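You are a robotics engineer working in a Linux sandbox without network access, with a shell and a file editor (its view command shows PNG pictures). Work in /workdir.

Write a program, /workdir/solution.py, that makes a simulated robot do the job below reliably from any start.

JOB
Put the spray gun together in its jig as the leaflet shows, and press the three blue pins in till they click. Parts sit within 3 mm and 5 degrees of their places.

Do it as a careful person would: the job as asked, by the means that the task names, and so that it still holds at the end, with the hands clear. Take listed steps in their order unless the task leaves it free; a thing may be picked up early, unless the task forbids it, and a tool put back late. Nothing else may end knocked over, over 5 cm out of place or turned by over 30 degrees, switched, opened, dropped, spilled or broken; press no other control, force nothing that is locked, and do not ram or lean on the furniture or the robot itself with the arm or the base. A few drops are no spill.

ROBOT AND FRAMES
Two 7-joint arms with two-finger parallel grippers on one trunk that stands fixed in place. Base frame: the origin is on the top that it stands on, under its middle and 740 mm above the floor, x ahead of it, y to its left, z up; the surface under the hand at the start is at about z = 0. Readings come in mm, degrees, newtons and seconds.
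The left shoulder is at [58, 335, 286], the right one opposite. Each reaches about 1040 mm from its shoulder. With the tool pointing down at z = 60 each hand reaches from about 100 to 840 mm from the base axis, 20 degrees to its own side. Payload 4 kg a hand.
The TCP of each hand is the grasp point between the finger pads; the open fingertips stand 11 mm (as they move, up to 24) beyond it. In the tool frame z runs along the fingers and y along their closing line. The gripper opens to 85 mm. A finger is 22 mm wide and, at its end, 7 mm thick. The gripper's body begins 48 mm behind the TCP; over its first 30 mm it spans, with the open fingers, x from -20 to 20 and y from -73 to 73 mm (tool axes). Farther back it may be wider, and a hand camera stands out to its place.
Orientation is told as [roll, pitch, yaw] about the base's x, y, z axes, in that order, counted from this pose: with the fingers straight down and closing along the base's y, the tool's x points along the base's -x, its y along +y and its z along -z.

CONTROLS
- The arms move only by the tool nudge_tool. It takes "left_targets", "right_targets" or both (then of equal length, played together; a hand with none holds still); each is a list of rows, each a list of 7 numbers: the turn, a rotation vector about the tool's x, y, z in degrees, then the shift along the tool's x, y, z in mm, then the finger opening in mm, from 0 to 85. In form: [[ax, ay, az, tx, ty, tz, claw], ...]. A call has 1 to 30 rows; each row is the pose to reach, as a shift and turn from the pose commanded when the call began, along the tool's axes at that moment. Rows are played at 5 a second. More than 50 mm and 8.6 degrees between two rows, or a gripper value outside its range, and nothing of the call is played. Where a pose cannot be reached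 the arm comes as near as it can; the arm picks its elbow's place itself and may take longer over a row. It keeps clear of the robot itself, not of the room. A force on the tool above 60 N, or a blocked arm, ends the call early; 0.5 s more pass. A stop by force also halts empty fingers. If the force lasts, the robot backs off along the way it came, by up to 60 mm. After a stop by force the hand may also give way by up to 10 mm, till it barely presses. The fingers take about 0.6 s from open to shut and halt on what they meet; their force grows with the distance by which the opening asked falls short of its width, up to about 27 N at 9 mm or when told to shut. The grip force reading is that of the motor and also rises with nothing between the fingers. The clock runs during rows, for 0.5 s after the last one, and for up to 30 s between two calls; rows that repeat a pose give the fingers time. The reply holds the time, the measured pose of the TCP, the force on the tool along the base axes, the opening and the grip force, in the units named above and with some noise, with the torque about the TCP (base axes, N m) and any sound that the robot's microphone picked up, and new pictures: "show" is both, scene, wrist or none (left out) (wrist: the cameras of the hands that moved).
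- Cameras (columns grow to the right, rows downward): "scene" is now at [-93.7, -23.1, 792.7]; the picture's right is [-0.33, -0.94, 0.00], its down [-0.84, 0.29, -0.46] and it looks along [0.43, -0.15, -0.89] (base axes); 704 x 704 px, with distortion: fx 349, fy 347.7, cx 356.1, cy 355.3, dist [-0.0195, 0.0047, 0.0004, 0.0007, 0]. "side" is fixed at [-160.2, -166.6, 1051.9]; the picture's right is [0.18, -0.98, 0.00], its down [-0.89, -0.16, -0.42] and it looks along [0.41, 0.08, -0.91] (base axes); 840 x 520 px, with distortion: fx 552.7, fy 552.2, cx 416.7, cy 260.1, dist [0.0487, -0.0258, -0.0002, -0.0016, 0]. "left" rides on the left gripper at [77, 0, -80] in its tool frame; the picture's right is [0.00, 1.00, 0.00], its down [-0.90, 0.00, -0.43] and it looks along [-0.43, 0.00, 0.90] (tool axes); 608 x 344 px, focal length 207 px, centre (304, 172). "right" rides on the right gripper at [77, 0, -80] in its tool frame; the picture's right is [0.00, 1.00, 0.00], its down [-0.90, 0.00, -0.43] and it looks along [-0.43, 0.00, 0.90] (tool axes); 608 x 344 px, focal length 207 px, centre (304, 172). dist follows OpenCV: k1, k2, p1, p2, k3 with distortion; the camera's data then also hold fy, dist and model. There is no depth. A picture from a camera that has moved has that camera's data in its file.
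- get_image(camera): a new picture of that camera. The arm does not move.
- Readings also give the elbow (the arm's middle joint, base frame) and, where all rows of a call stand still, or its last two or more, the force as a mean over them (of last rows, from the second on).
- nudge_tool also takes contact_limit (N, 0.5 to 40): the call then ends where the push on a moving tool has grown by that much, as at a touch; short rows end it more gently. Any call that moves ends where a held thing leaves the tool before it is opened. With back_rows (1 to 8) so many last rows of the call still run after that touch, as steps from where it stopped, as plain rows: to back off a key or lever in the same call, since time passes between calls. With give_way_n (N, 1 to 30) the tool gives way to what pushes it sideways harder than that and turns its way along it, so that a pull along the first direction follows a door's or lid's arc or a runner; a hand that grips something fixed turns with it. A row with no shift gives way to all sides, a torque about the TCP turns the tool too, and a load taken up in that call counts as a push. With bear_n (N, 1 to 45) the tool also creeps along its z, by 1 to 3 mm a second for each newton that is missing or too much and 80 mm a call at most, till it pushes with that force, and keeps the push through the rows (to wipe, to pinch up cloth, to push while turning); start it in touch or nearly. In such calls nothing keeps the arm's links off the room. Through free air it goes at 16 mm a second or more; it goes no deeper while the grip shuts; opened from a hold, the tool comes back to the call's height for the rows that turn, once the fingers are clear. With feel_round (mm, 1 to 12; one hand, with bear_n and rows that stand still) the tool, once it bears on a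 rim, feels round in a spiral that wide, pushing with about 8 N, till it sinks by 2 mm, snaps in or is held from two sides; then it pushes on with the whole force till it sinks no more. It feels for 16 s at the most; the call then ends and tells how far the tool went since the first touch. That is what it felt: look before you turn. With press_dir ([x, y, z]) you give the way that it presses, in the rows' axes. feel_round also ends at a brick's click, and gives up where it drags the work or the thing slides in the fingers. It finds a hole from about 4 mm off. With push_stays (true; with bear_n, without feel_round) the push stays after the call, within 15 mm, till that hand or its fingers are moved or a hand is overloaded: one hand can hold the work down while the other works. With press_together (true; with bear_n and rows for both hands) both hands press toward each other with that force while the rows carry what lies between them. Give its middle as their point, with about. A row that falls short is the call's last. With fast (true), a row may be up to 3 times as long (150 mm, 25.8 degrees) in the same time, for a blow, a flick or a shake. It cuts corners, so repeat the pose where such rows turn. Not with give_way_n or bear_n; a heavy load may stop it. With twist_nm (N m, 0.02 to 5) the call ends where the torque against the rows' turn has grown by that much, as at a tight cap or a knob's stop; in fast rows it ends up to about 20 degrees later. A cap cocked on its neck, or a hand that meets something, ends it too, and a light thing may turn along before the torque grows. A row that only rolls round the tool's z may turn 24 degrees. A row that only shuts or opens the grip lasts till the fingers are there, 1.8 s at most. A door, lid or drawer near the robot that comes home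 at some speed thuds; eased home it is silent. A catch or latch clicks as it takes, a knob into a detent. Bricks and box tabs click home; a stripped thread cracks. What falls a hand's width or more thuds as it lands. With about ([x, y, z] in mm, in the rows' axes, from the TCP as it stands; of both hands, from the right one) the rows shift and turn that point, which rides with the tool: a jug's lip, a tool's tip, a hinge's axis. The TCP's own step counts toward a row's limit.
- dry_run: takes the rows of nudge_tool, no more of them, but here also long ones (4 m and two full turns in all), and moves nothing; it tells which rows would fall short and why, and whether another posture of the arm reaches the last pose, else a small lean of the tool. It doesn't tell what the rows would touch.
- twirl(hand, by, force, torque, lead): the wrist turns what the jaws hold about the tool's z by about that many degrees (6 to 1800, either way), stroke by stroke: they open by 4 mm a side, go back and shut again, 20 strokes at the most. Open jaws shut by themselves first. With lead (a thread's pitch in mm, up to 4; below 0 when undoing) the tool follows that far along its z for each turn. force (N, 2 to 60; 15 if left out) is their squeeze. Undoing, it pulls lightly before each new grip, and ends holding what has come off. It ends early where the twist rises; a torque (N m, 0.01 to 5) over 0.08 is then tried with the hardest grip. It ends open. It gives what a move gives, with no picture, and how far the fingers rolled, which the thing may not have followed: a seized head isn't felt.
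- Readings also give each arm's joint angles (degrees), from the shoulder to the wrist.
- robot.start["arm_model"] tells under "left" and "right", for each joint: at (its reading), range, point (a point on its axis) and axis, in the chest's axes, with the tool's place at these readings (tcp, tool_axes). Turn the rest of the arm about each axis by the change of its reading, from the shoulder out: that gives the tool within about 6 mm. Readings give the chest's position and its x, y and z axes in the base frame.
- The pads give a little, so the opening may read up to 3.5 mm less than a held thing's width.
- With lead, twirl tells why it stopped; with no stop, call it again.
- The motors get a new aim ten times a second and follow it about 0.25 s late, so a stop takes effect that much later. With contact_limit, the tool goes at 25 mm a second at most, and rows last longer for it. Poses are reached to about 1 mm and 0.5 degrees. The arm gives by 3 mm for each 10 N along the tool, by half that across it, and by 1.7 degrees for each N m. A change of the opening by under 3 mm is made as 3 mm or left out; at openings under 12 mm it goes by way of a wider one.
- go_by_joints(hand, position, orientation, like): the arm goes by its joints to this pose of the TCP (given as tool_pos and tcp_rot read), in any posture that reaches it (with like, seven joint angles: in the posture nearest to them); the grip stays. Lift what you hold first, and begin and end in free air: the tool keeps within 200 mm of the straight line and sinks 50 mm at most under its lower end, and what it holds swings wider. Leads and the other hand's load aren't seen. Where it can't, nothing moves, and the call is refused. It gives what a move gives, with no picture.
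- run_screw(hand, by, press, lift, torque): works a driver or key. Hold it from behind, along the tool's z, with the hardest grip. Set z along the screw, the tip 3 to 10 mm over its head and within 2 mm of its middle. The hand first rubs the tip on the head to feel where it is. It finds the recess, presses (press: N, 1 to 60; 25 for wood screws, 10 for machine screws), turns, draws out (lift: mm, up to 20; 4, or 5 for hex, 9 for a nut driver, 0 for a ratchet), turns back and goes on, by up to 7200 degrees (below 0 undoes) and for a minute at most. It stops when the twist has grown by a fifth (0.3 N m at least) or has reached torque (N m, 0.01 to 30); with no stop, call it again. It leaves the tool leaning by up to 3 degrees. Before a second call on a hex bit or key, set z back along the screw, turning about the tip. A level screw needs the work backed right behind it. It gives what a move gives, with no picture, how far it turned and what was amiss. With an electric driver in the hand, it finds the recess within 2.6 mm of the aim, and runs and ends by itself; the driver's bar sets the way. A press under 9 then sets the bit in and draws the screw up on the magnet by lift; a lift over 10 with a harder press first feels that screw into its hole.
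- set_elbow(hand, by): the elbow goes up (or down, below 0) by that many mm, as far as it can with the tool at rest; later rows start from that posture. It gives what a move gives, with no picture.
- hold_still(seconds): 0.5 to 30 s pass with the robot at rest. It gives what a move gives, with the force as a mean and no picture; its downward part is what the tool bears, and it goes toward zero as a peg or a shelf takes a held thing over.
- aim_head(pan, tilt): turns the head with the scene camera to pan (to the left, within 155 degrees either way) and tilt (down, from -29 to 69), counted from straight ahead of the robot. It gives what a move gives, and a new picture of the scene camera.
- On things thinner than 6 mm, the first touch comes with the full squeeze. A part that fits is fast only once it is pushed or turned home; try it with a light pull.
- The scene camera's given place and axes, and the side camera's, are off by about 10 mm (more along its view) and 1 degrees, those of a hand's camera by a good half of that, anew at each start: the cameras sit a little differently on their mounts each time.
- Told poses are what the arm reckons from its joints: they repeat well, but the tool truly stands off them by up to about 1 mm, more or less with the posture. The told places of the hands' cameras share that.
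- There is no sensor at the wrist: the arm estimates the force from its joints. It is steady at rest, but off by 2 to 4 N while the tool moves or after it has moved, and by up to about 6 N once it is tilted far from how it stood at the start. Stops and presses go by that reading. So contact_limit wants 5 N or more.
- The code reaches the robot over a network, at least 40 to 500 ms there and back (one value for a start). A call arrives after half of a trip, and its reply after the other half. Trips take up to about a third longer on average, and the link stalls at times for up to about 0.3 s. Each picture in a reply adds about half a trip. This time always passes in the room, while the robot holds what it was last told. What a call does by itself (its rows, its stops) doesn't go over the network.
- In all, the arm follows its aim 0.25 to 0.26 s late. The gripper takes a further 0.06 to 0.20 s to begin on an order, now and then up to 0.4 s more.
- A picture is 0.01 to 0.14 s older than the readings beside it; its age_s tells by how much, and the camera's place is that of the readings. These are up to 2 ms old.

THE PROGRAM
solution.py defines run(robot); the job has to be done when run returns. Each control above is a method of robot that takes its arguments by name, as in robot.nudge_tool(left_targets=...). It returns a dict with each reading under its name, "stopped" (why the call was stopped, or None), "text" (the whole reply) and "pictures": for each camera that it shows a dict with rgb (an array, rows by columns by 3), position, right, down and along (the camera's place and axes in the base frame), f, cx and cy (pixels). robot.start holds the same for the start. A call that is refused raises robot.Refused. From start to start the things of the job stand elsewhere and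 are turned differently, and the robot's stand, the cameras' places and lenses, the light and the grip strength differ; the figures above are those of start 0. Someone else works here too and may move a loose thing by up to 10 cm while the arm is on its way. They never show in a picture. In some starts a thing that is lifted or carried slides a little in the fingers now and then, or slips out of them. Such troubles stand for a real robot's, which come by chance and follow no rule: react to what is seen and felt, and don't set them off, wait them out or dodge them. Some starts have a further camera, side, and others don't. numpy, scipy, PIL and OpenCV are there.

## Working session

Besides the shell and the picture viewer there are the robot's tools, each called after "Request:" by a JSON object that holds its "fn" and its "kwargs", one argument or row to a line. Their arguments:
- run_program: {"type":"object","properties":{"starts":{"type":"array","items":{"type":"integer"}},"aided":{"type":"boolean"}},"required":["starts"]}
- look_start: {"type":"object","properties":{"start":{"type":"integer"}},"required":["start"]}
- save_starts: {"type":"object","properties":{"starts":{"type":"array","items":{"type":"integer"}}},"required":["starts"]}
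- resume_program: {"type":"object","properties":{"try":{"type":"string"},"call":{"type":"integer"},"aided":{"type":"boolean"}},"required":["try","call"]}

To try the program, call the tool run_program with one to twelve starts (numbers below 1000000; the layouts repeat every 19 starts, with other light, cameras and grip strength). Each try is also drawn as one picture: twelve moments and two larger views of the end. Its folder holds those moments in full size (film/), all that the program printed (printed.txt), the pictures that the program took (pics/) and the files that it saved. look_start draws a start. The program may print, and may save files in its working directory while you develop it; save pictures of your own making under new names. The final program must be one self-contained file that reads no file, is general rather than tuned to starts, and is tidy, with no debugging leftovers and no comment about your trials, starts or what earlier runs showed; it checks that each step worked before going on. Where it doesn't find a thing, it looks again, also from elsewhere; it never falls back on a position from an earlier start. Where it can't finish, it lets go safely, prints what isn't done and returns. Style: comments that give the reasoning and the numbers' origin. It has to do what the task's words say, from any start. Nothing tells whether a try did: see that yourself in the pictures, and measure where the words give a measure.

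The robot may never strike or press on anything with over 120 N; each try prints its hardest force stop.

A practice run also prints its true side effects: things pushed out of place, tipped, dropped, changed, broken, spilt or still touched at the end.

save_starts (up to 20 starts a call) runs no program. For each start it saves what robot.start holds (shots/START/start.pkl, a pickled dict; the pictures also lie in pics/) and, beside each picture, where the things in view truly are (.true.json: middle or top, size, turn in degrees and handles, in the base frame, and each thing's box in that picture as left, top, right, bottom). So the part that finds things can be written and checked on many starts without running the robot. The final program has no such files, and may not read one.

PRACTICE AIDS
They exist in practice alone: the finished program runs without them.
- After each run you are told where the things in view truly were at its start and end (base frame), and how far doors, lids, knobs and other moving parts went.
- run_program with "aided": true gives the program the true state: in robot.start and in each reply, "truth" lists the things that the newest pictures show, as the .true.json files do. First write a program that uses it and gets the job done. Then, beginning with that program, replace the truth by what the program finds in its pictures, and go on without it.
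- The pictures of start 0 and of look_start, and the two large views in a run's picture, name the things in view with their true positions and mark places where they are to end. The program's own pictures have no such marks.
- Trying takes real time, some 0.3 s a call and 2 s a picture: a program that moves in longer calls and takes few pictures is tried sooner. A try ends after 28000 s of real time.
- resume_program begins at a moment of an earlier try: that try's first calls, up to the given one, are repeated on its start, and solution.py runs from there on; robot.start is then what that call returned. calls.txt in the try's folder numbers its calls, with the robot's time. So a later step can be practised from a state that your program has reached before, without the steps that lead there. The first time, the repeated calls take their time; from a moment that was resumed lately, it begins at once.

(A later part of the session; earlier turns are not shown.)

```bash
cd /workdir; cat src/j_job.py
```

```text
# ----------------------------------------------------------------------------
# The job.
# ----------------------------------------------------------------------------

TOUCH = 8  # N; the force reading itself strays by up to 4 N on the move
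CARRY = TOP + 14  # the height of a load's underside on its way
HOME = TOP + 4.4  # the top of a pin's head once it has clicked
TRIES = 10  # for each part
# Where a part that doesn't go down is tried next, in steps of twice its play: along the
# pads, where it can slide unseen, and across them.
PROBES = np.array([(0, 0), (1, 0), (-1, 0), (0, 1), (0, -1), (2, 0), (-2, 0)])

# A way to take a part that lies at pose; with no place, it only gets to a better spot.
Way = collections.namedtuple("Way", "cost arm grip place pose")


def hover(tool):
    """The pose from which the hand looks before it grips: 45 mm up, and back if it leans."""
    return shifted(tool, 27 * UP - 18 * tool[:3, 2])


class Job:
    def __init__(self, station):
        self.station, self.finder = station, Finder(station)
        self.arm = station.arms[0]
        self.grip = None  # the one in use
        self.last = {}  # part: where it was last known to be
        self.attempt = None  # the arm and the tool's pose that it is working toward
        self.setbacks = []  # the attempts that have failed
        self.misses = collections.Counter()  # part: how often it didn't go down

    # Choosing.

    def take_over(self, arm):
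        self.arm = arm
        self.station.use(arm)

    def rooms(self):
        return {arm: self.station.room(arm) for arm in self.station.arms}

    def over_jig(self, part, pose):
        return self.station.jig_distance(carry(pose, part.shape.middle)) < 0

    def distaste(self, arm, tool):
        """A cost for what is like a failed attempt: the same place for the fingers, or for the arm."""
        cost = 0
        for other, failed in self.setbacks:
            distance, angle = apart(tool, failed)
            cost += max(1 - distance / 40, 0) * (3 * (tool[:3, 1] @ failed[:3, 1]) ** 2
                                                 + 6 * (arm is other) * max(1 - angle / 45, 0))
        return cost

    def grip_cost(self, arm, pose, grip, room, above=0):
        """How bad it is to grip, or to let go of, a part at this pose."""
        if not grip.suits(pose):
            return np.inf
        tool = grip.tool(pose)
        cost = arm.cost(tool, room, grip.points, above)
        if cost < np.inf:
            cost += 0.8 * arm.cost(hover(tool), room, SWEEP, above) + self.distaste(arm, tool)
        return cost

    def ways_in(self, part, rooms):
        """Each arm and grip with which the part can be put in, with the best place for it."""
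        ways = []
        for arm, grip in itertools.product(rooms, part.grips):
            costs = [self.grip_cost(arm, self.station.jig @ place, grip, rooms[arm], TOP + 9)
                     for place in part.places]
            if min(costs) < np.inf:
                ways.append(Way(min(costs) + grip.cost, arm, grip, part.places[np.argmin(costs)], None))
        if not ways:
            raise Mishap(f"no arm reaches the place of the {part.name}")
        return ways

    def options(self, part, pose, above=0):
        """The ways to pick the part up, the best first; what is below above isn't minded."""
        rooms = self.rooms()
        ways = self.ways_in(part, rooms)
        detour = 13 + min(way.cost for way in ways)
        if part is COVER_PART and self.over_jig(part, pose):
            ways = []  # it has to come off first, for a look at what it hides
        ways += [Way(detour + grip.cost, arm, grip, None, None)
                 for arm in rooms for grip in (*part.ferry, *part.passing)]
        # What stands on end can be taken from any side.
        poses = [pose @ frame(turn=(turn, 0, 0)) for turn in range(0, 360, 30 if part.stands(pose) else 360)]
        change = {arm: 3 * (arm is not self.arm) + 2 * (arm.mount is None) for arm in rooms}
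        return sorted((way._replace(pose=pose, cost=way.cost + change[way.arm] + self.grip_cost(
            way.arm, pose, way.grip, rooms[way.arm], above)) for way in ways for pose in poses),
            key=lambda way: way.cost)

    def stage(self, part):
        """A free spot on the bench where the load can be put for an easy pick."""
        station, rooms, carrier, grip = self.station, self.rooms(), self.arm, self.grip
        pose = carrier.pose @ carrier.load[1]
        ways = self.ways_in(part, rooms) if grip.rest == 0 else [
            Way(0, carrier, other, None, None) for other in (*part.ferry, *part.passing)
            if other.rest == 0 or other in part.passing]
        free = distance_to(~station.bench.bare | (rooms[carrier].close > 0))
        spots = GRID[::20, ::20][free[::20, ::20] > 25]
        spots = spots[spots[:, 0] > 110]  # beside the stand the arms are cramped
        goal = (carry(pose, part.shape.middle) + station.jig[:3, 3]) / 2
        appeal = np.minimum(free[cells(spots)], 90) / 8 - np.linalg.norm(spots - goal, axis=1) / 40
        best, count = (np.inf, None), 0
        for spot, yaw in itertools.product(spots[np.argsort(-appeal)], range(0, 360, 30)):
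            target = flat(*spot[:2], yaw) @ part.lying_at(0, grip.rest)
            if free[cells(carry(target, part.shape.corners))].min() < 20:
                continue
            count += 1
            if count > 500 or (count > 100 and best[0] < 6):
                break
            cost = self.grip_cost(carrier, target, grip, rooms[carrier]) + apart(pose, target)[1] / 200
            if cost < best[0]:
                cost += min(way.cost + 3 * (way.arm is not carrier)
                            + self.grip_cost(way.arm, target, way.grip, rooms[way.arm]) for way in ways)
                if cost < best[0]:
                    best = cost, target
        if best[1] is None:
            raise Mishap(f"there is no free spot for the {part.name}")
        return best[1]

    # Looking and taking.

    def look_at(self, shape, pose, first):
        """A picture from above that the shape fills well; by the arm first, if that can."""
        station, spot, distance = self.station, carry(pose, shape.middle), 150 + shape.size / 2
        for arm in sorted(station.arms, key=lambda arm: arm is not first):
            if station.lookout(arm, spot, distance, station.room(arm, passing=True))[1] is not None:
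                self.take_over(arm)
                return station.look(arm, spot, distance)
        raise Mishap("no hand can get to look there")

    def find(self, part):
        """The part's pose, from a close look."""
        station, tried = self.station, []
        for guess in self.finder.guesses(part, self.last.get(part)):
            spot = carry(guess, part.shape.middle)
            if any(np.linalg.norm((spot - other)[:2]) < 50 for other in tried):
                continue
            tried.append(spot)
            way = self.options(part, guess, 120)[0]
            try:
                view = self.look_at(part.shape, guess, way.arm if way.cost < np.inf else self.arm)
            except Mishap:
                continue
            self.finder.forget(part, guess)
            pose = self.finder.spot(part, view, spot, 140)
            if pose is not None:
                self.last[part] = pose
                return pose
            station.take_in(view, radius=1.2 * view.eye[2])
        raise Mishap(f"the {part.name} isn't to be seen")

    def sight(self, part, pose):
        """The part's pose from just above it; a pin that is to go in is also seen from the side."""
        arm, station = self.arm, self.station
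        self.attempt = arm, self.grip.tool(pose)
        stops, views = [hover(self.attempt[1])], [self.finder.proof] * (part.shape is not PIN)
        if part.shape is PIN and self.grip in part.grips:
            room = station.room(arm, passing=True)
            sides = [stops[0] @ frame(way) for way in box((0,), (110, -110), (-20, -55))]
            costs = [arm.cost(side, room, hand_points(85)) for side in sides]
            if min(costs) < 10:
                stops.insert(0, sides[np.argmin(costs)])
        views += [station.view_from(arm, stop) for stop in stops]
        seen, share = self.finder.locate(part, views, pose)
        if share < SURE:
            raise Mishap(f"the {part.name} isn't where it was")
        self.last[part] = seen
        return seen

    def grasp(self, part, arm, grip, pose, doubt=0):
        """Shut the fingers on the part, which is at this pose; its width is unsure by doubt."""
        arm.set_fingers(0)
        if arm.gap < 2 or abs(arm.gap + 1 - grip.width) > 3 + doubt:  # the pads give by up to 3.5 mm
            raise Mishap(f"the fingers didn't close on the {part.name}")
        # The closing fingers centre the part, and turn it till it lies along the pads.
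        tips = frame(tip_beyond(grip.width) * UP)
        miss = inverse(arm.pose @ tips) @ pose @ grip.pose @ tips
        miss = frame(miss[:3, 3] * [1, 0, 1], turn_of(miss) * [0, 1, 0])
        arm.load = part.shape, tips @ miss @ inverse(grip.pose @ tips)

    def pick(self, part, pose):
        """Come down on the part from just above, grip it and lift it."""
        arm, grip = self.arm, self.grip
        tool = grip.tool(pose)
        arm.nudge((hover(tool), 85, 10), (hover(tool), grip.opening, 1),
                  (shifted(tool, 22 * UP), grip.opening, 5), (tool, grip.opening, 3), contact_limit=TOUCH)
        for _ in range(2):
            if 2 < apart(arm.pose, tool)[0] < 8:  # the hand backs off from a graze on the bench
                arm.aim = arm.pose
                arm.nudge((shifted(tool, UP), grip.opening, 1.5), contact_limit=TOUCH)
        if apart(arm.pose, tool)[0] > 2.5:
            raise Mishap(f"the fingers don't get down to the {part.name}")
        self.grasp(part, arm, grip, pose)
        self.finder.forget(part, pose)
        self.lift(part)

    def drag(self, part, pose):
        """Move a small round part to where it is less hemmed in, under the shut fingertips.

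        It slides along with them lengthwise; sideways it rolls, at half their pace.
        """
        station, rooms, options = self.station, self.rooms(), []
        pose = flat(*pose[:2, 3], yaw_of(pose), pose[2, 3])
        middle, room = part.shape.middle - 2 * UP, rooms[self.arm]
        belly, around = (middle + box(*sides, (0,)) for sides in (
            ((-9, 0, 9), (-2, 2)), (range(-16, 17, 4), range(-18, 19, 4))))

        def crowding(move):
            way = np.linspace(0, 1, 5)[:, None, None] * move
            blocked = room.rub(carry(pose, belly + way))
            return room.rub(carry(pose, around + move)) + 10 * (blocked.max() - blocked[0]) + abs(move).sum() / 30

        moves = [move for move in box((0, 14, -14, 28, -28), (0, 6, -6), (0,)) if move.any()]
        crown = part.shape.pieces[0].mean(0) + 4 * UP  # a little under the top
        for move, arm, yaw, aside in itertools.product(sorted(moves, key=crowding)[:3], rooms,
                                                       range(0, 360, 45), (0, 4, -4)):
            start, end = (pose @ tool_pose(crown + (0, aside, 0) + way, yaw) @ frame(-tip_beyond(0) * UP)
                          for way in (0, move * (1, 2, 0)))
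            cost = sum(arm.cost(tool, rooms[arm], hand_points(0)) for tool in (start, end))
            options.append((cost + crowding(move) + 3 * (arm is not self.arm) + self.distaste(arm, end),
                            arm, start, end, pose @ frame(move)))
        cost, arm, start, end, moved = min(options, key=lambda option: option[0])
        if cost == np.inf:
            raise Mishap(f"no hand can get at the {part.name}")
        self.take_over(arm)
        self.setbacks.append((arm, end))  # if it is needed again, it hasn't helped
        arm.travel(shifted(start, 42 * UP))
        arm.set_fingers(0)
        arm.nudge((shifted(start, 16 * UP), 0, 6), (shifted(start, -3 * UP), 0, 1.5), contact_limit=TOUCH)
        arm.nudge((shifted(arm.aim, (end - start)[:3, 3]), 0, 2), bear_n=6)
        arm.nudge((shifted(arm.aim, 6 * UP), 0, 2), (hover(arm.aim), 0, 12), (hover(arm.aim), 85, 1))
        self.last[part] = moved

    def lift(self, part):
        arm = self.arm
        rise = CARRY - carry(arm.pose, arm.skin())[:, 2].min()
        arm.nudge((shifted(arm.aim, 6 * UP), 0, 3), (shifted(arm.aim, max(rise, 7) * UP), 0, 12))
        self.check_hold(part)

    def holds(self):
        return self.arm.load is not None and self.arm.gap > 2

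    def check_hold(self, part):
        if not self.holds():
            raise Mishap(f"the {part.name} slipped out of the fingers")

    def see_load(self, part, view):
        """Measure how the part sits in the fingers.

        It can slide and turn only along the pads, and the valve can roll on its pipe.
        """
        arm = self.arm
        tool, held, pinch = arm.pose, arm.load[1], (tip_beyond(arm.gap) - 4) * UP
        sigma = (0.4, 0.1, 0.5, 2, 1.2, 0.3) if part is VALVE_PART else (1, 0.1, 0.7, 0.3, 3, 0.5)
        pose, share = fit_part(part, [view], lambda x: tool @ about(pinch, x[:3], x[3:]) @ held, sigma)
        if share > SURE:
            arm.load = part.shape, inverse(tool) @ pose

    def hand_over(self, part, taker):
        """Stand the toppled trigger up: it is rolled half way, and the other hand takes it on."""
        station, giver = self.station, self.arm
        rooms = {arm: station.room(arm, passing=True) for arm in station.arms}
        rooms[taker].balls = rooms[taker].balls[:len(KEEP_OFF)]  # the giver will be elsewhere
        # The grips have to be 65 mm apart, with the cameras outward.
        ahead = (self.grip.pose[1, 3] < -60) * 2 - 1
        grips = [grip for grip in part.ferry if (grip.pose[1, 3] - self.grip.pose[1, 3]) * ahead > 65
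                 and grip.pose[1, 0] * ahead > 0.9]

        back, held = frame(-60 * UP), giver.load[1]

        def cost_of(arm, tool, room, points):
            """Each hand has to be able to stand there, and to back away."""
            return arm.cost(tool, room, points) + arm.cost(tool @ back, room, hand_points(30))

        def best_grip(pose, room):
            costs = [grip.cost + cost_of(taker, pose @ grip.pose, room, hand_points(30)) for grip in grips]
            return min(costs), grips[np.argmin(costs)]

        offers = []
        for spot, yaw, roll in itertools.product(box(range(250, 600, 100), (-120, 0, 120), (85, 130, 180)),
                                                 range(0, 360, 45), (45, -45, 90, -90)):
            pose = frame(spot, yaw * UP) @ frame(turn=(0, roll, 0)) @ frame(-part.shape.middle)
            if max((pose @ inverse(held))[2, 2], -pose[2, 2]) < 0.1:  # no tool points up
                offers.append((cost_of(giver, pose @ inverse(held), rooms[giver], giver.skin())
                               + spot[2] / 25 + 5 * (station.jig_distance(spot) < 60), pose))
        offers = sorted(offers, key=lambda offer: offer[0])[:60]
        _, pose = min(offers, key=lambda offer: offer[0] + best_grip(offer[1], rooms[taker])[0])
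        giver.travel(pose @ inverse(held))
        self.see_load(part, station.view(giver))
        station.parked.discard(taker)
        pose = giver.pose @ giver.load[1]
        cost, grip = best_grip(pose, station.room(taker, passing=True))
        if cost == np.inf:
            raise Mishap(f"the other hand can't get at the {part.name}")
        tool = pose @ grip.pose
        taker.set_fingers(30)
        taker.travel(tool @ back)
        try:
            if taker.nudge((tool, 30, 4), contact_limit=TOUCH):
                raise Mishap(f"the other hand met something on its way to the {part.name}")
            self.grasp(part, taker, grip, pose, 5)  # on its side, its hub can be taken for its tail
            self.arm, self.grip = taker, grip
        finally:
            # Whichever hand is left over lets go and backs away.
            idle = giver if self.arm is taker else taker
            idle.set_fingers(35)
            idle.load = None
            idle.nudge((idle.aim @ back, 35, 12))
        self.take_over(taker)

    # Putting.

    def bring(self, pose, rise):
        """Carry the load to at least rise mm over this pose."""
        arm = self.arm
        tool = pose @ inverse(arm.load[1])
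        self.attempt = arm, tool
        arm.travel(shifted(tool, max(CARRY - carry(tool, arm.skin())[:, 2].min(), rise) * UP))

    def lower(self, part, pose, engage, limit=TOUCH):
        """Lower the load to this pose, slowly where it engages."""
        end = pose @ inverse(self.arm.load[1])
        legs = (engage + 3, 6), (max(engage - 6, 2), 1.5), (1.5, 3), (-0.3, 1)  # height, mm a row
        self.arm.nudge(*[(shifted(end, rise * UP), 0, stride) for rise, stride in legs], contact_limit=limit)
        self.check_hold(part)

    def let_go(self):
        """Open the fingers a little, leave upward and open them fully."""
        arm = self.arm
        arm.set_fingers(arm.gap + 6)
        arm.load = None
        arm.nudge((shifted(arm.aim, 26 * UP), arm.opening, 8), (hover(arm.aim), arm.opening, 12),
                  (hover(arm.aim), 85, 1))

    def set_down(self, part):
        """Put the load on a good spot of the bench, and tell its pose there."""
        target = self.stage(part)
        self.bring(target, 11)
        self.check_hold(part)
        self.lower(part, shifted(target, 0.5 * UP), 3)
        self.last[part] = target
        self.let_go()
        return target

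    def insert(self, part, place):
        """Put the load into its place, aiming by a picture that shows both."""
        arm, station = self.arm, self.station

        def is_down():
            self.check_hold(part)
            return (arm.pose @ arm.load[1] - station.jig @ place)[2, 3] < part.drop + part.snag

        # A cover that misses may turn what is under it, so that is seen to before each try.
        for _ in range(1 if part is COVER_PART else len(PROBES)):
            self.bring(station.jig @ place, part.engage + 8)
            self.check_hold(part)
            view = station.view(arm)
            if part is not SPRING_PART:  # that lies in the fingers' shadow
                self.see_load(part, view)
            if part is not COVER_PART:  # that hides the jig
                station.see_jig(view, view.mask(part.shape, arm.pose @ arm.load[1], 5))
            along, across = 2 * part.play * PROBES[self.misses[part] % len(PROBES)]
            closing = unit(arm.pose[:3, 1] * [1, 1, 0])
            aside = along * np.cross(closing, UP) + across * closing + part.drop * UP
            # A pin's point has to bend the arm into line as it runs down the funnel of its hole.
            self.lower(part, shifted(station.jig @ place, aside), part.engage, TOUCH * (1 + (part.shape is PIN)))
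            if part.shape is PIN and not is_down():
                arm.nudge((arm.aim, 0, 1), bear_n=9, feel_round=4, press_dir=(-arm.aim[2, :3]).tolist())
            if is_down():
                self.last[part], self.misses[part] = station.jig @ place, 0
                return self.let_go()
            self.misses[part] += 1
            self.lift(part)
        raise Mishap(f"the {part.name} doesn't go down to its place")

    def press(self, part):
        """Push a pin that stands in its hole home, with the shut fingertips."""
        station, options = self.station, []
        hole, tips = (station.jig @ part.places[0])[:2, 3], frame(-tip_beyond(0) * UP)
        for (arm, room), yaw, lean in itertools.product(self.rooms().items(), range(0, 360, 30), (0, 15, -15)):
            # Leaning tips rest on the rim of the head's top, 4.35 mm from its middle.
            home = tool_pose((*hole, HOME + 4.35 * abs(np.tan(np.radians(lean)))), yaw, lean) @ tips
            cost = sum(arm.cost(shifted(home, rise * UP), room, hand_points(0), TOP + 9) for rise in (-5, 40))
            options.append((cost + abs(lean) / 4 + 6 * (arm is not self.arm) + self.distaste(arm, home)
                            + apart(home, arm.pose)[1] / 100, arm, home))
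        _, arm, home = min(options, key=lambda option: option[0])
        self.take_over(arm)
        self.attempt = arm, home
        arm.travel(shifted(home, 40 * UP))
        arm.glide(shifted(home, 21 * UP), 0)
        for push in (22, 40):  # N; the arm gives by 0.3 mm for each
            arm.nudge((shifted(home, -(0.3 * push + 2) * UP), 0, 1.5), contact_limit=push)
            # A pin that hasn't clicked stands 7 mm higher; with none, the tips are on the cover.
            level = abs(arm.pose[2, 3] - home[2, 3]) < 2.2
            if level and station.reply["heard"]:
                break
        arm.nudge((shifted(home, 36 * UP), 0, 8), (shifted(home, 36 * UP), 85, 1))
        if not level:
            raise Mishap(f"{part.name} doesn't click in")

    # Checking.

    def sits(self, part, view):
        """Whether the picture shows the part well inside the 3 mm and 5 degrees allowed.

        For a pin it is enough that it stands in its hole.
        """
        station = self.station
        station.see_jig(view, view.mask(part.shape, station.jig @ part.places[0], 4))
        place = station.jig @ part.places[0]
        if part.shape is PIN:
            seen, share = fit_blob(view, STUB, place, margin=15)
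            return share > 0.55 and apart(seen, place)[0] < 7
        if part is SPRING_PART:  # its fit strays by 2.5 mm and 4 degrees; its pocket holds it closer
            seen, share = fit_coil(view, place)
            return share > SURE and apart(seen, place)[0] < 4 and apart(seen, place)[1] < 10
        seen, share = fit_near(part, [view], place, ASKEW if part.shape.size > 150 else LEVEL)
        # A height shows less surely than a place, but what rides on a rib is 4.5 mm up.
        shift = carry(seen - place, [(0, 0, 0), part.shape.middle]) * [1, 1, 0.7]
        return share > SURE and np.linalg.norm(shift, axis=1).max() < 2.4 and apart(seen, place)[1] < 4

    def seems_in(self, part):
        """The same, from a picture taken for the purpose."""
        return self.sits(part, self.look_at(part.shape, self.station.jig @ part.places[0], self.arm))

    def review(self, tool):
        """See that the inner parts still sit right, and where the jig is, before the cover hides them.

        The hand looks from over its pose with the cover, where the arm has the same error.
        """
        station = self.station
        self.attempt = self.arm, tool
        view = station.view_from(self.arm, shifted(tool, 70 * UP))
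        for part in list(station.fitted):
            if not (self.sits(part, view) or self.seems_in(part)):
                del station.fitted[part]
                raise Mishap(f"the {part.name} has shifted")
        station.see_jig(view)

    # The steps.

    def fetch(self, part):
        """Take the part and put it in; it is first moved if it lies badly for that."""
        station, pose = self.station, self.find(part)
        for count in range(7):
            ways = [way for way in self.options(part, pose) if way.cost < np.inf]
            # Fingers that close on a wall along with a small part would lift the shell.
            if part.shape.size < 30 and not part.stands(pose):
                rooms = self.rooms()
                free = [way for way in ways if rooms[way.arm].rub(carry(way.grip.tool(pose), way.grip.points)) < 1.5]
                if not free and count < 3:
                    self.drag(part, pose)
                    pose = self.find(part)
                    continue
                ways = free or ways
            if not ways:
                raise Mishap(f"no hand can take the {part.name} as it lies")
            _, arm, self.grip, place, planned = ways[0]
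            other = next(other for other in station.arms if other is not arm)
            if self.grip in part.passing and other.mount is None:
                self.take_over(other)
            if part is COVER_PART and place is not None:
                self.take_over(arm)
                self.review(self.grip.tool(station.jig @ place))
            self.take_over(arm)
            pose, room = self.sight(part, planned), station.room(arm)
            if self.grip_cost(arm, pose, self.grip, room) > self.grip_cost(arm, planned, self.grip, room) + 3:
                continue  # another grip may suit it better
            self.pick(part, pose)
            if place is not None:
                return self.insert(part, place)
            if self.grip in part.passing:
                self.hand_over(part, other)
            target = self.set_down(part)
            pose = self.finder.spot(part, station.view(self.arm), carry(target, part.shape.middle), 60)
            if pose is None:
                raise Mishap(f"the {part.name} isn't where it was put down")
            self.last[part] = pose
        raise Mishap(f"the {part.name} can't be brought into a good grip")

    def step(self, part):
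        """One try at the leaflet's step for this part."""
        station, self.attempt = self.station, None
        if station.plate is None:
            station.survey()
            self.take_over(min(station.arms, key=lambda arm: np.linalg.norm(
                arm.chain.shoulder - station.jig[:3, 3])))
            next(self.finder.sightings(SPRING_PART, station.overviews), None)  # puts its block on the map
        # After a mishap over the jig, the part may be in its place all the same.
        if not (part in self.last and self.over_jig(part, self.last[part]) and self.seems_in(part)):
            self.fetch(part)
            self.grip = None
            if not self.sits(part, station.view(self.arm)):
                raise Mishap(f"the {part.name} doesn't seem to sit right")
        place = part.places[0]
        if part.shape is PIN:
            self.press(part)
            place = shifted(place, (HOME - place[2, 3]) * UP)
        station.fitted[part] = place

    def recover(self, part):
        """Bring the hand into free air, empty, and note where the part may be."""
        arm = self.arm
        if self.attempt:
            self.setbacks.append(self.attempt)
        if self.holds():
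            with contextlib.suppress(Mishap):
                self.set_down(part)
        self.grip = None
        if arm.load:  # a move ends where its load falls, so that lies about under the hand
            held = arm.pose @ arm.load[1]
            self.last[part] = part.lying_at(carry(held, part.shape.middle))
            if self.holds():  # with no better spot, it is lowered onto what is under it
                height = carry(held, part.shape.corners)[:, 2].min()
                arm.nudge((shifted(arm.aim, -height * UP), 0, max(2, height / 25)), contact_limit=TOUCH)
        if arm.load or arm.opening < 85:
            self.let_go()

    def assemble(self):
        """Take the steps in the leaflet's order, each till it works; gives the parts left over."""
        failures = collections.Counter()
        while True:
            left = [part for part in PARTS if part not in self.station.fitted]
            if not left or failures[left[0]] == TRIES:
                return left
            try:
                self.step(left[0])
            except (Mishap, ArithmeticError, ValueError, cv2.error) as why:  # the others: a fit to nothing
                print(f"Setback: {why}.")
                failures[left[0]] += 1
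                with contextlib.suppress(Mishap):
                    self.recover(left[0])


def run(robot):
    job = Job(Station(robot))
    left = job.assemble()
    if job.station.jig is not None:
        with contextlib.suppress(Mishap):
            job.station.park(job.arm)
    print("Not done: " + ", ".join(part.name for part in left) if left else "The spray gun is put together.")
```

```bash
cd /workdir; cat src/i_find.py
```

```text
# ----------------------------------------------------------------------------
# Finding a part.
# ----------------------------------------------------------------------------

SURE = 0.45  # a true fit has over half of its outline on edges, a false one under a quarter
# How far a fit may stray (x, y, z and the turns about them) for a part that lies flat, for a
# long one that may be propped on something, and for a small one that has fallen.
LEVEL, ASKEW, FALLEN = (4, 4, 0.2, 0.05, 0.05, 6), (4, 4, 5, 4, 4, 6), (4, 4, 3, 12, 12, 8)


def fit_part(part, views, place, sigma):
    """The part's fitted pose, and the share of its outline that lies on edges."""
    targets = []
    for view in views:
        pipes = view.mask(PIPES, place(np.zeros(len(sigma))), 1) if part is VALVE_PART else 0
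        targets += [(view, shape, place, view.hidden | pipes) for shape in part.edges]
    x, counts, shares = fit(targets, sigma, (10,) * (part is VALVE_PART) + (7, 5, 3, 2, 2))
    return place(x), np.dot(counts, shares) / max(sum(counts), 20)


def fit_near(part, views, pose, sigma):
    middle = carry(pose, part.shape.middle)
    return fit_part(part, views, lambda x: about(middle, x[:3], x[3:]) @ pose, sigma)


def fit_blob(view, shape, pose, margin=5):
    """Fit a round thing on end by the middle of its colour, taken within margin pixels.

    Returns the pose, and how well the two patches then cover each other.
    """
    shown, level = 1 - view.hidden, carry(pose, shape.middle)[2]
    for _ in range(4):
        own = view.mask(shape, pose) * shown
        blob = view.colours[shape.colour] * view.mask(shape, pose, margin) * shown
        if min(own.sum(), blob.sum()) < 20:
            return pose, 0.0
        here, there = (view.on_plane(np.argwhere(mask)[:, ::-1], level).mean(0) for mask in (own, blob))
        pose = shifted(pose, there - here)
    own = view.mask(shape, pose) * shown
    return pose, (own * blob).sum() / np.maximum(own, blob).sum()


def fit_coil(view, pose):
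    """Fit a lying spring by the ripple of light that its 6 turns make, 3.75 mm apart.

    Returns the pose, and how much of the light's change along it is that ripple (0 to 1).
    """
    windows, finds = np.lib.stride_tricks.sliding_window_view, []
    patch = box(np.arange(-18, 18, 0.375), np.arange(-10, 10, 0.5), (0,)).reshape(96, 40, 3)
    for yaw in range(-90, 90, 3):
        turned = pose @ flat(0, 0, yaw)
        axis = turned[:3, 0]
        facing = 4.7 * unit(np.cross(np.cross(axis, view.eye - pose[:3, 3]), axis))  # its lit side
        light = sample(view.rgb, view.project(carry(turned, patch) + facing), cv2.INTER_CUBIC).mean(2)
        ripple = (light - cv2.blur(light, (1, 10))) * np.exp(2j * np.pi * patch[..., 0] / 3.75)
        ripple = windows(abs(windows(ripple, 60, 0).mean(2)), 18, 1).mean(2)  # over 22.5 x 9 mm
        i, j = np.unravel_index(ripple.argmax(), ripple.shape)
        best = np.s_[i:i + 60, j:j + 18]
        finds.append((ripple[i, j], turned @ frame(patch[best].mean((0, 1))),
                      np.sqrt(2) * ripple[i, j] / (light[best].std(0).mean() + 3)))
    return max(finds, key=lambda find: find[0])[1:]


def fit_pin(part, views, pose):
    """Fit a lying pin.  It is level, or tipped by 11 degrees onto its point, or propped.

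    One picture hardly tells which; one from behind and one from the side do.  The arm errs
    differently in each, so the last one alone then gives the place.
    """
    edge = np.array([9, 0, -5.75])  # of the head; it tips about this

    def tipped(tilt):
        return lambda x: (frame(carry(pose, edge) + x[:3], (yaw_of(pose) + x[3]) * UP)
                          @ frame(turn=(0, tilt + x[4], 0)) @ frame(-edge))

    if len(views) == 1:
        return fit_part(part, views, tipped(5.5), (4, 4, 0.2, 6, 3))
    seen, share = fit_part(part, views, tipped(5.5), (4, 4, 0.7, 6, 8))
    tilt = -np.degrees(np.arcsin(seen[2, 0]))
    if not -7 < tilt < 18:
        return seen, share
    return fit_part(part, views[-1:], tipped(11 * (tilt > 5.5)), (4, 4, 0.2, 6, 0.5))


def brass_poses(view):
    """Poses of the valve that put its block and its two nozzles on three blobs of brass.

    These also find it where it lies askew across the jig, whose white passes for steel.
    """
    marks = np.array([(0, 0, 5)] + [carry(flat(*end), (9.7, 0, 0)) for end in TUBES])
    _, _, stats, centres = cv2.connectedComponentsWithStats(np.uint8(view.colours["yellow"]))
    for pixels in itertools.permutations(centres[1:][stats[1:, 4] > 40], 3):
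        spots = view.on_plane(pixels, RIM)
        if (np.abs(cdist(spots, spots) - cdist(marks, marks)).max() < 30
                and np.cross(*(spots[1:] - spots[0]))[2] > 0):
            start = flat(*spots[0, :2], np.angle(complex(*(spots[0] - spots[1])[:2]), deg=True), RIM)

            def misses(x):
                seen = view.project(carry(start @ frame(x[:3], x[3:]), marks))
                return np.r_[(seen - pixels).ravel(), x / (30, 30, 10, 6, 6, 20)]

            best = optimize.least_squares(misses, np.zeros(6))
            if best.cost < 12:  # five standard deviations
                yield start @ frame(best.x[:3], best.x[3:])


class Finder:
    """Searches the pictures for parts, and takes more pictures where it has to."""

    def __init__(self, station):
        self.station = station
        self.proof = None  # the picture in which a part was last spotted

    def ground(self, spot):
        """The height of what a small thing at this spot would lie on."""
        def within(corners, pose):
            local = carry(inverse(pose), spot)[:2]
            return cv2.pointPolygonTest(np.float32(corners[:, :2]), local.tolist(), False) >= 0

        station = self.station
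        if within(OUTLINE, station.jig) and not within(WINDOW, station.jig):
            return TOP if station.case is GUN else 14.5 if within(POCKET, station.jig) else FLOOR
        for shape, pose in [(PLATE, station.jig), *station.slabs.items()]:
            if within(cv2.convexHull(np.float32(shape.corners[:, :2]))[:, 0], pose):
                return shape.top(np.eye(4))
        return 0

    def locate(self, part, views, pose):
        """The pose of a part that rests at about this one, and how well it fits the pictures."""
        view = views[-1]
        if part is SPRING_PART:
            return fit_blob(view, SPRING, pose) if part.stands(pose) else fit_coil(view, pose)
        if part.shape is PIN and not part.stands(pose):
            return fit_pin(part, views, pose)
        level = fit_near(part, [view], pose, LEVEL)
        if part.shape.size < 100 and not (part is CATCH_PART
                                          and any(map(self.ground, carry(pose, CATCH.corners[::3])))):
            return level  # there is nothing to prop it up, or its tilt wouldn't show
        # One picture leaves the height open, so a second is searched along its line of sight.
        ray = unit(carry(pose, part.shape.middle) - views[0].eye)
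        askew, share = max((fit_near(part, views, shifted(pose, far * ray), FALLEN if part is CATCH_PART else ASKEW)
                            for far in (0, -12, 12)[:2 * len(views) - 1]), key=lambda find: find[1])
        # A wide thing that isn't on the bench itself is likely to be propped on something.
        propped = part.shape.size > 150 and pose[2, 3] > part.rests[0][2, 3] + 2
        if share < level[1] + (-0.05 if propped else 0.12):
            return level
        return fit_near(part, [view], askew, LEVEL)  # the arm errs differently in each picture

    def sightings(self, part, views):
        """Rough poses of the part on the bench, the likeliest first.

        The spring is a mere speck from afar, so the block that it is kept on stands for it.
        """
        shape, rest = (BLOCK, np.eye(4)) if part is SPRING_PART else (part.shape, part.rests[0])
        finds = [find for view in views for find in search(view, shape, rest)]
        for score, pose in sorted(finds, key=lambda find: -find[0])[:4]:
            if score > 0.33 and self.station.jig_distance(carry(pose, shape.middle)) > 0:
                if shape is BLOCK:
                    self.station.note_slab(BLOCK, pose)
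                    pose = pose @ lying(20) @ part.rests[0]
                yield pose

    def forget(self, part, pose):
        """The old pictures no longer count where the part would be at this pose."""
        for view in self.station.overviews:
            margin = 2 + int(12 * view.f[0] / np.linalg.norm(view.eye - pose[:3, 3]))  # 12 mm
            view.hidden |= view.mask(part.shape, pose, margin)

    def spot(self, part, view, near, radius):
        """The part's pose in a close picture, or None if it isn't within radius of near."""
        station, long = self.station, part.shape.size > 100
        pins = [(station.jig @ place)[:3, 3] for done, place in station.fitted.items() if done.shape is PIN]

        def close(spot):
            return (np.linalg.norm((spot - near)[:2]) < radius + part.shape.size / 2
                    and all(np.linalg.norm((spot - pin)[:2]) > 14 for pin in pins))

        def bears(level, spot):
            """A long part lies on the bench or across the jig, a small one on what is under it."""
            if long:
                return level == 0 or (level in (FLOOR, RIM, TOP)
                                      and station.jig_distance(spot) < part.shape.size / 3)
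            return level == self.ground(spot)

        if part is SPRING_PART:
            for score, pose in search(view, BLOCK, np.eye(4), None, close)[:1]:
                if score > 0.5:
                    station.note_slab(BLOCK, pose)
        finds = []
        for rest, level in itertools.product(part.rests, (0, 6, FLOOR, 14.5, RIM, TOP)):
            def wanted(spot):
                return close(spot) and bears(level, spot)

            # A thing on end is a mere dot from above: it counts only on the open bench.
            backdrop = "bench" if part.stands(rest) else None
            for score, pose in search(view, part.shape, lying(level) @ rest, backdrop, wanted)[:3]:
                middle = carry(pose, part.shape.middle)
                # The leaflet shows the parts too, but with no bench round them.
                real = level or view.colours["bench"][view.mask(part.shape, pose, 12) > 0].sum() > 100
                if score > 0.3 and wanted(middle) and real:
                    pose, share = self.locate(part, [view], pose)
                    if share > SURE:
                        doubt = (np.linalg.norm(middle - near) + level * long) / 200
                        doubt += 0.15 * (rest is not part.rests[0])
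                        finds.append((score + share - doubt, pose))
        if part is VALVE_PART and not finds:
            finds = [(share, pose) for rough in brass_poses(view)
                     for pose, share in [fit_near(part, [view], rough, ASKEW)] if share > SURE]
        if not finds:
            return None
        pose, self.proof = max(finds, key=lambda find: find[0])[1], view
        station.take_in(view, radius=1.2 * view.eye[2], without=view.mask(part.shape, pose, 3))
        return pose

    def guesses(self, part, last):
        """Poses near which the part may be, in the order in which they are worth a look."""
        station = self.station
        if last is not None:
            yield last
        yield from self.sightings(part, station.overviews)
        for arm in station.arms:
            if arm not in station.parked:
                station.park(arm)
        for aim in HEAD_AIMS[:3]:
            yield from self.sightings(part, [station.overview(aim)])
        yield part.lying_at(station.jig[:3, 3])
        # At last the hands look over all of the bench, from the jig outward.
        spots = box(np.arange(50, 900, 190), np.arange(-700, 701, 200), (0,))
        for spot in sorted(spots, key=station.jig_distance):
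            if distance_to(station.bench.bare)[cells(spot)] < 120:
                yield part.lying_at(spot)
```

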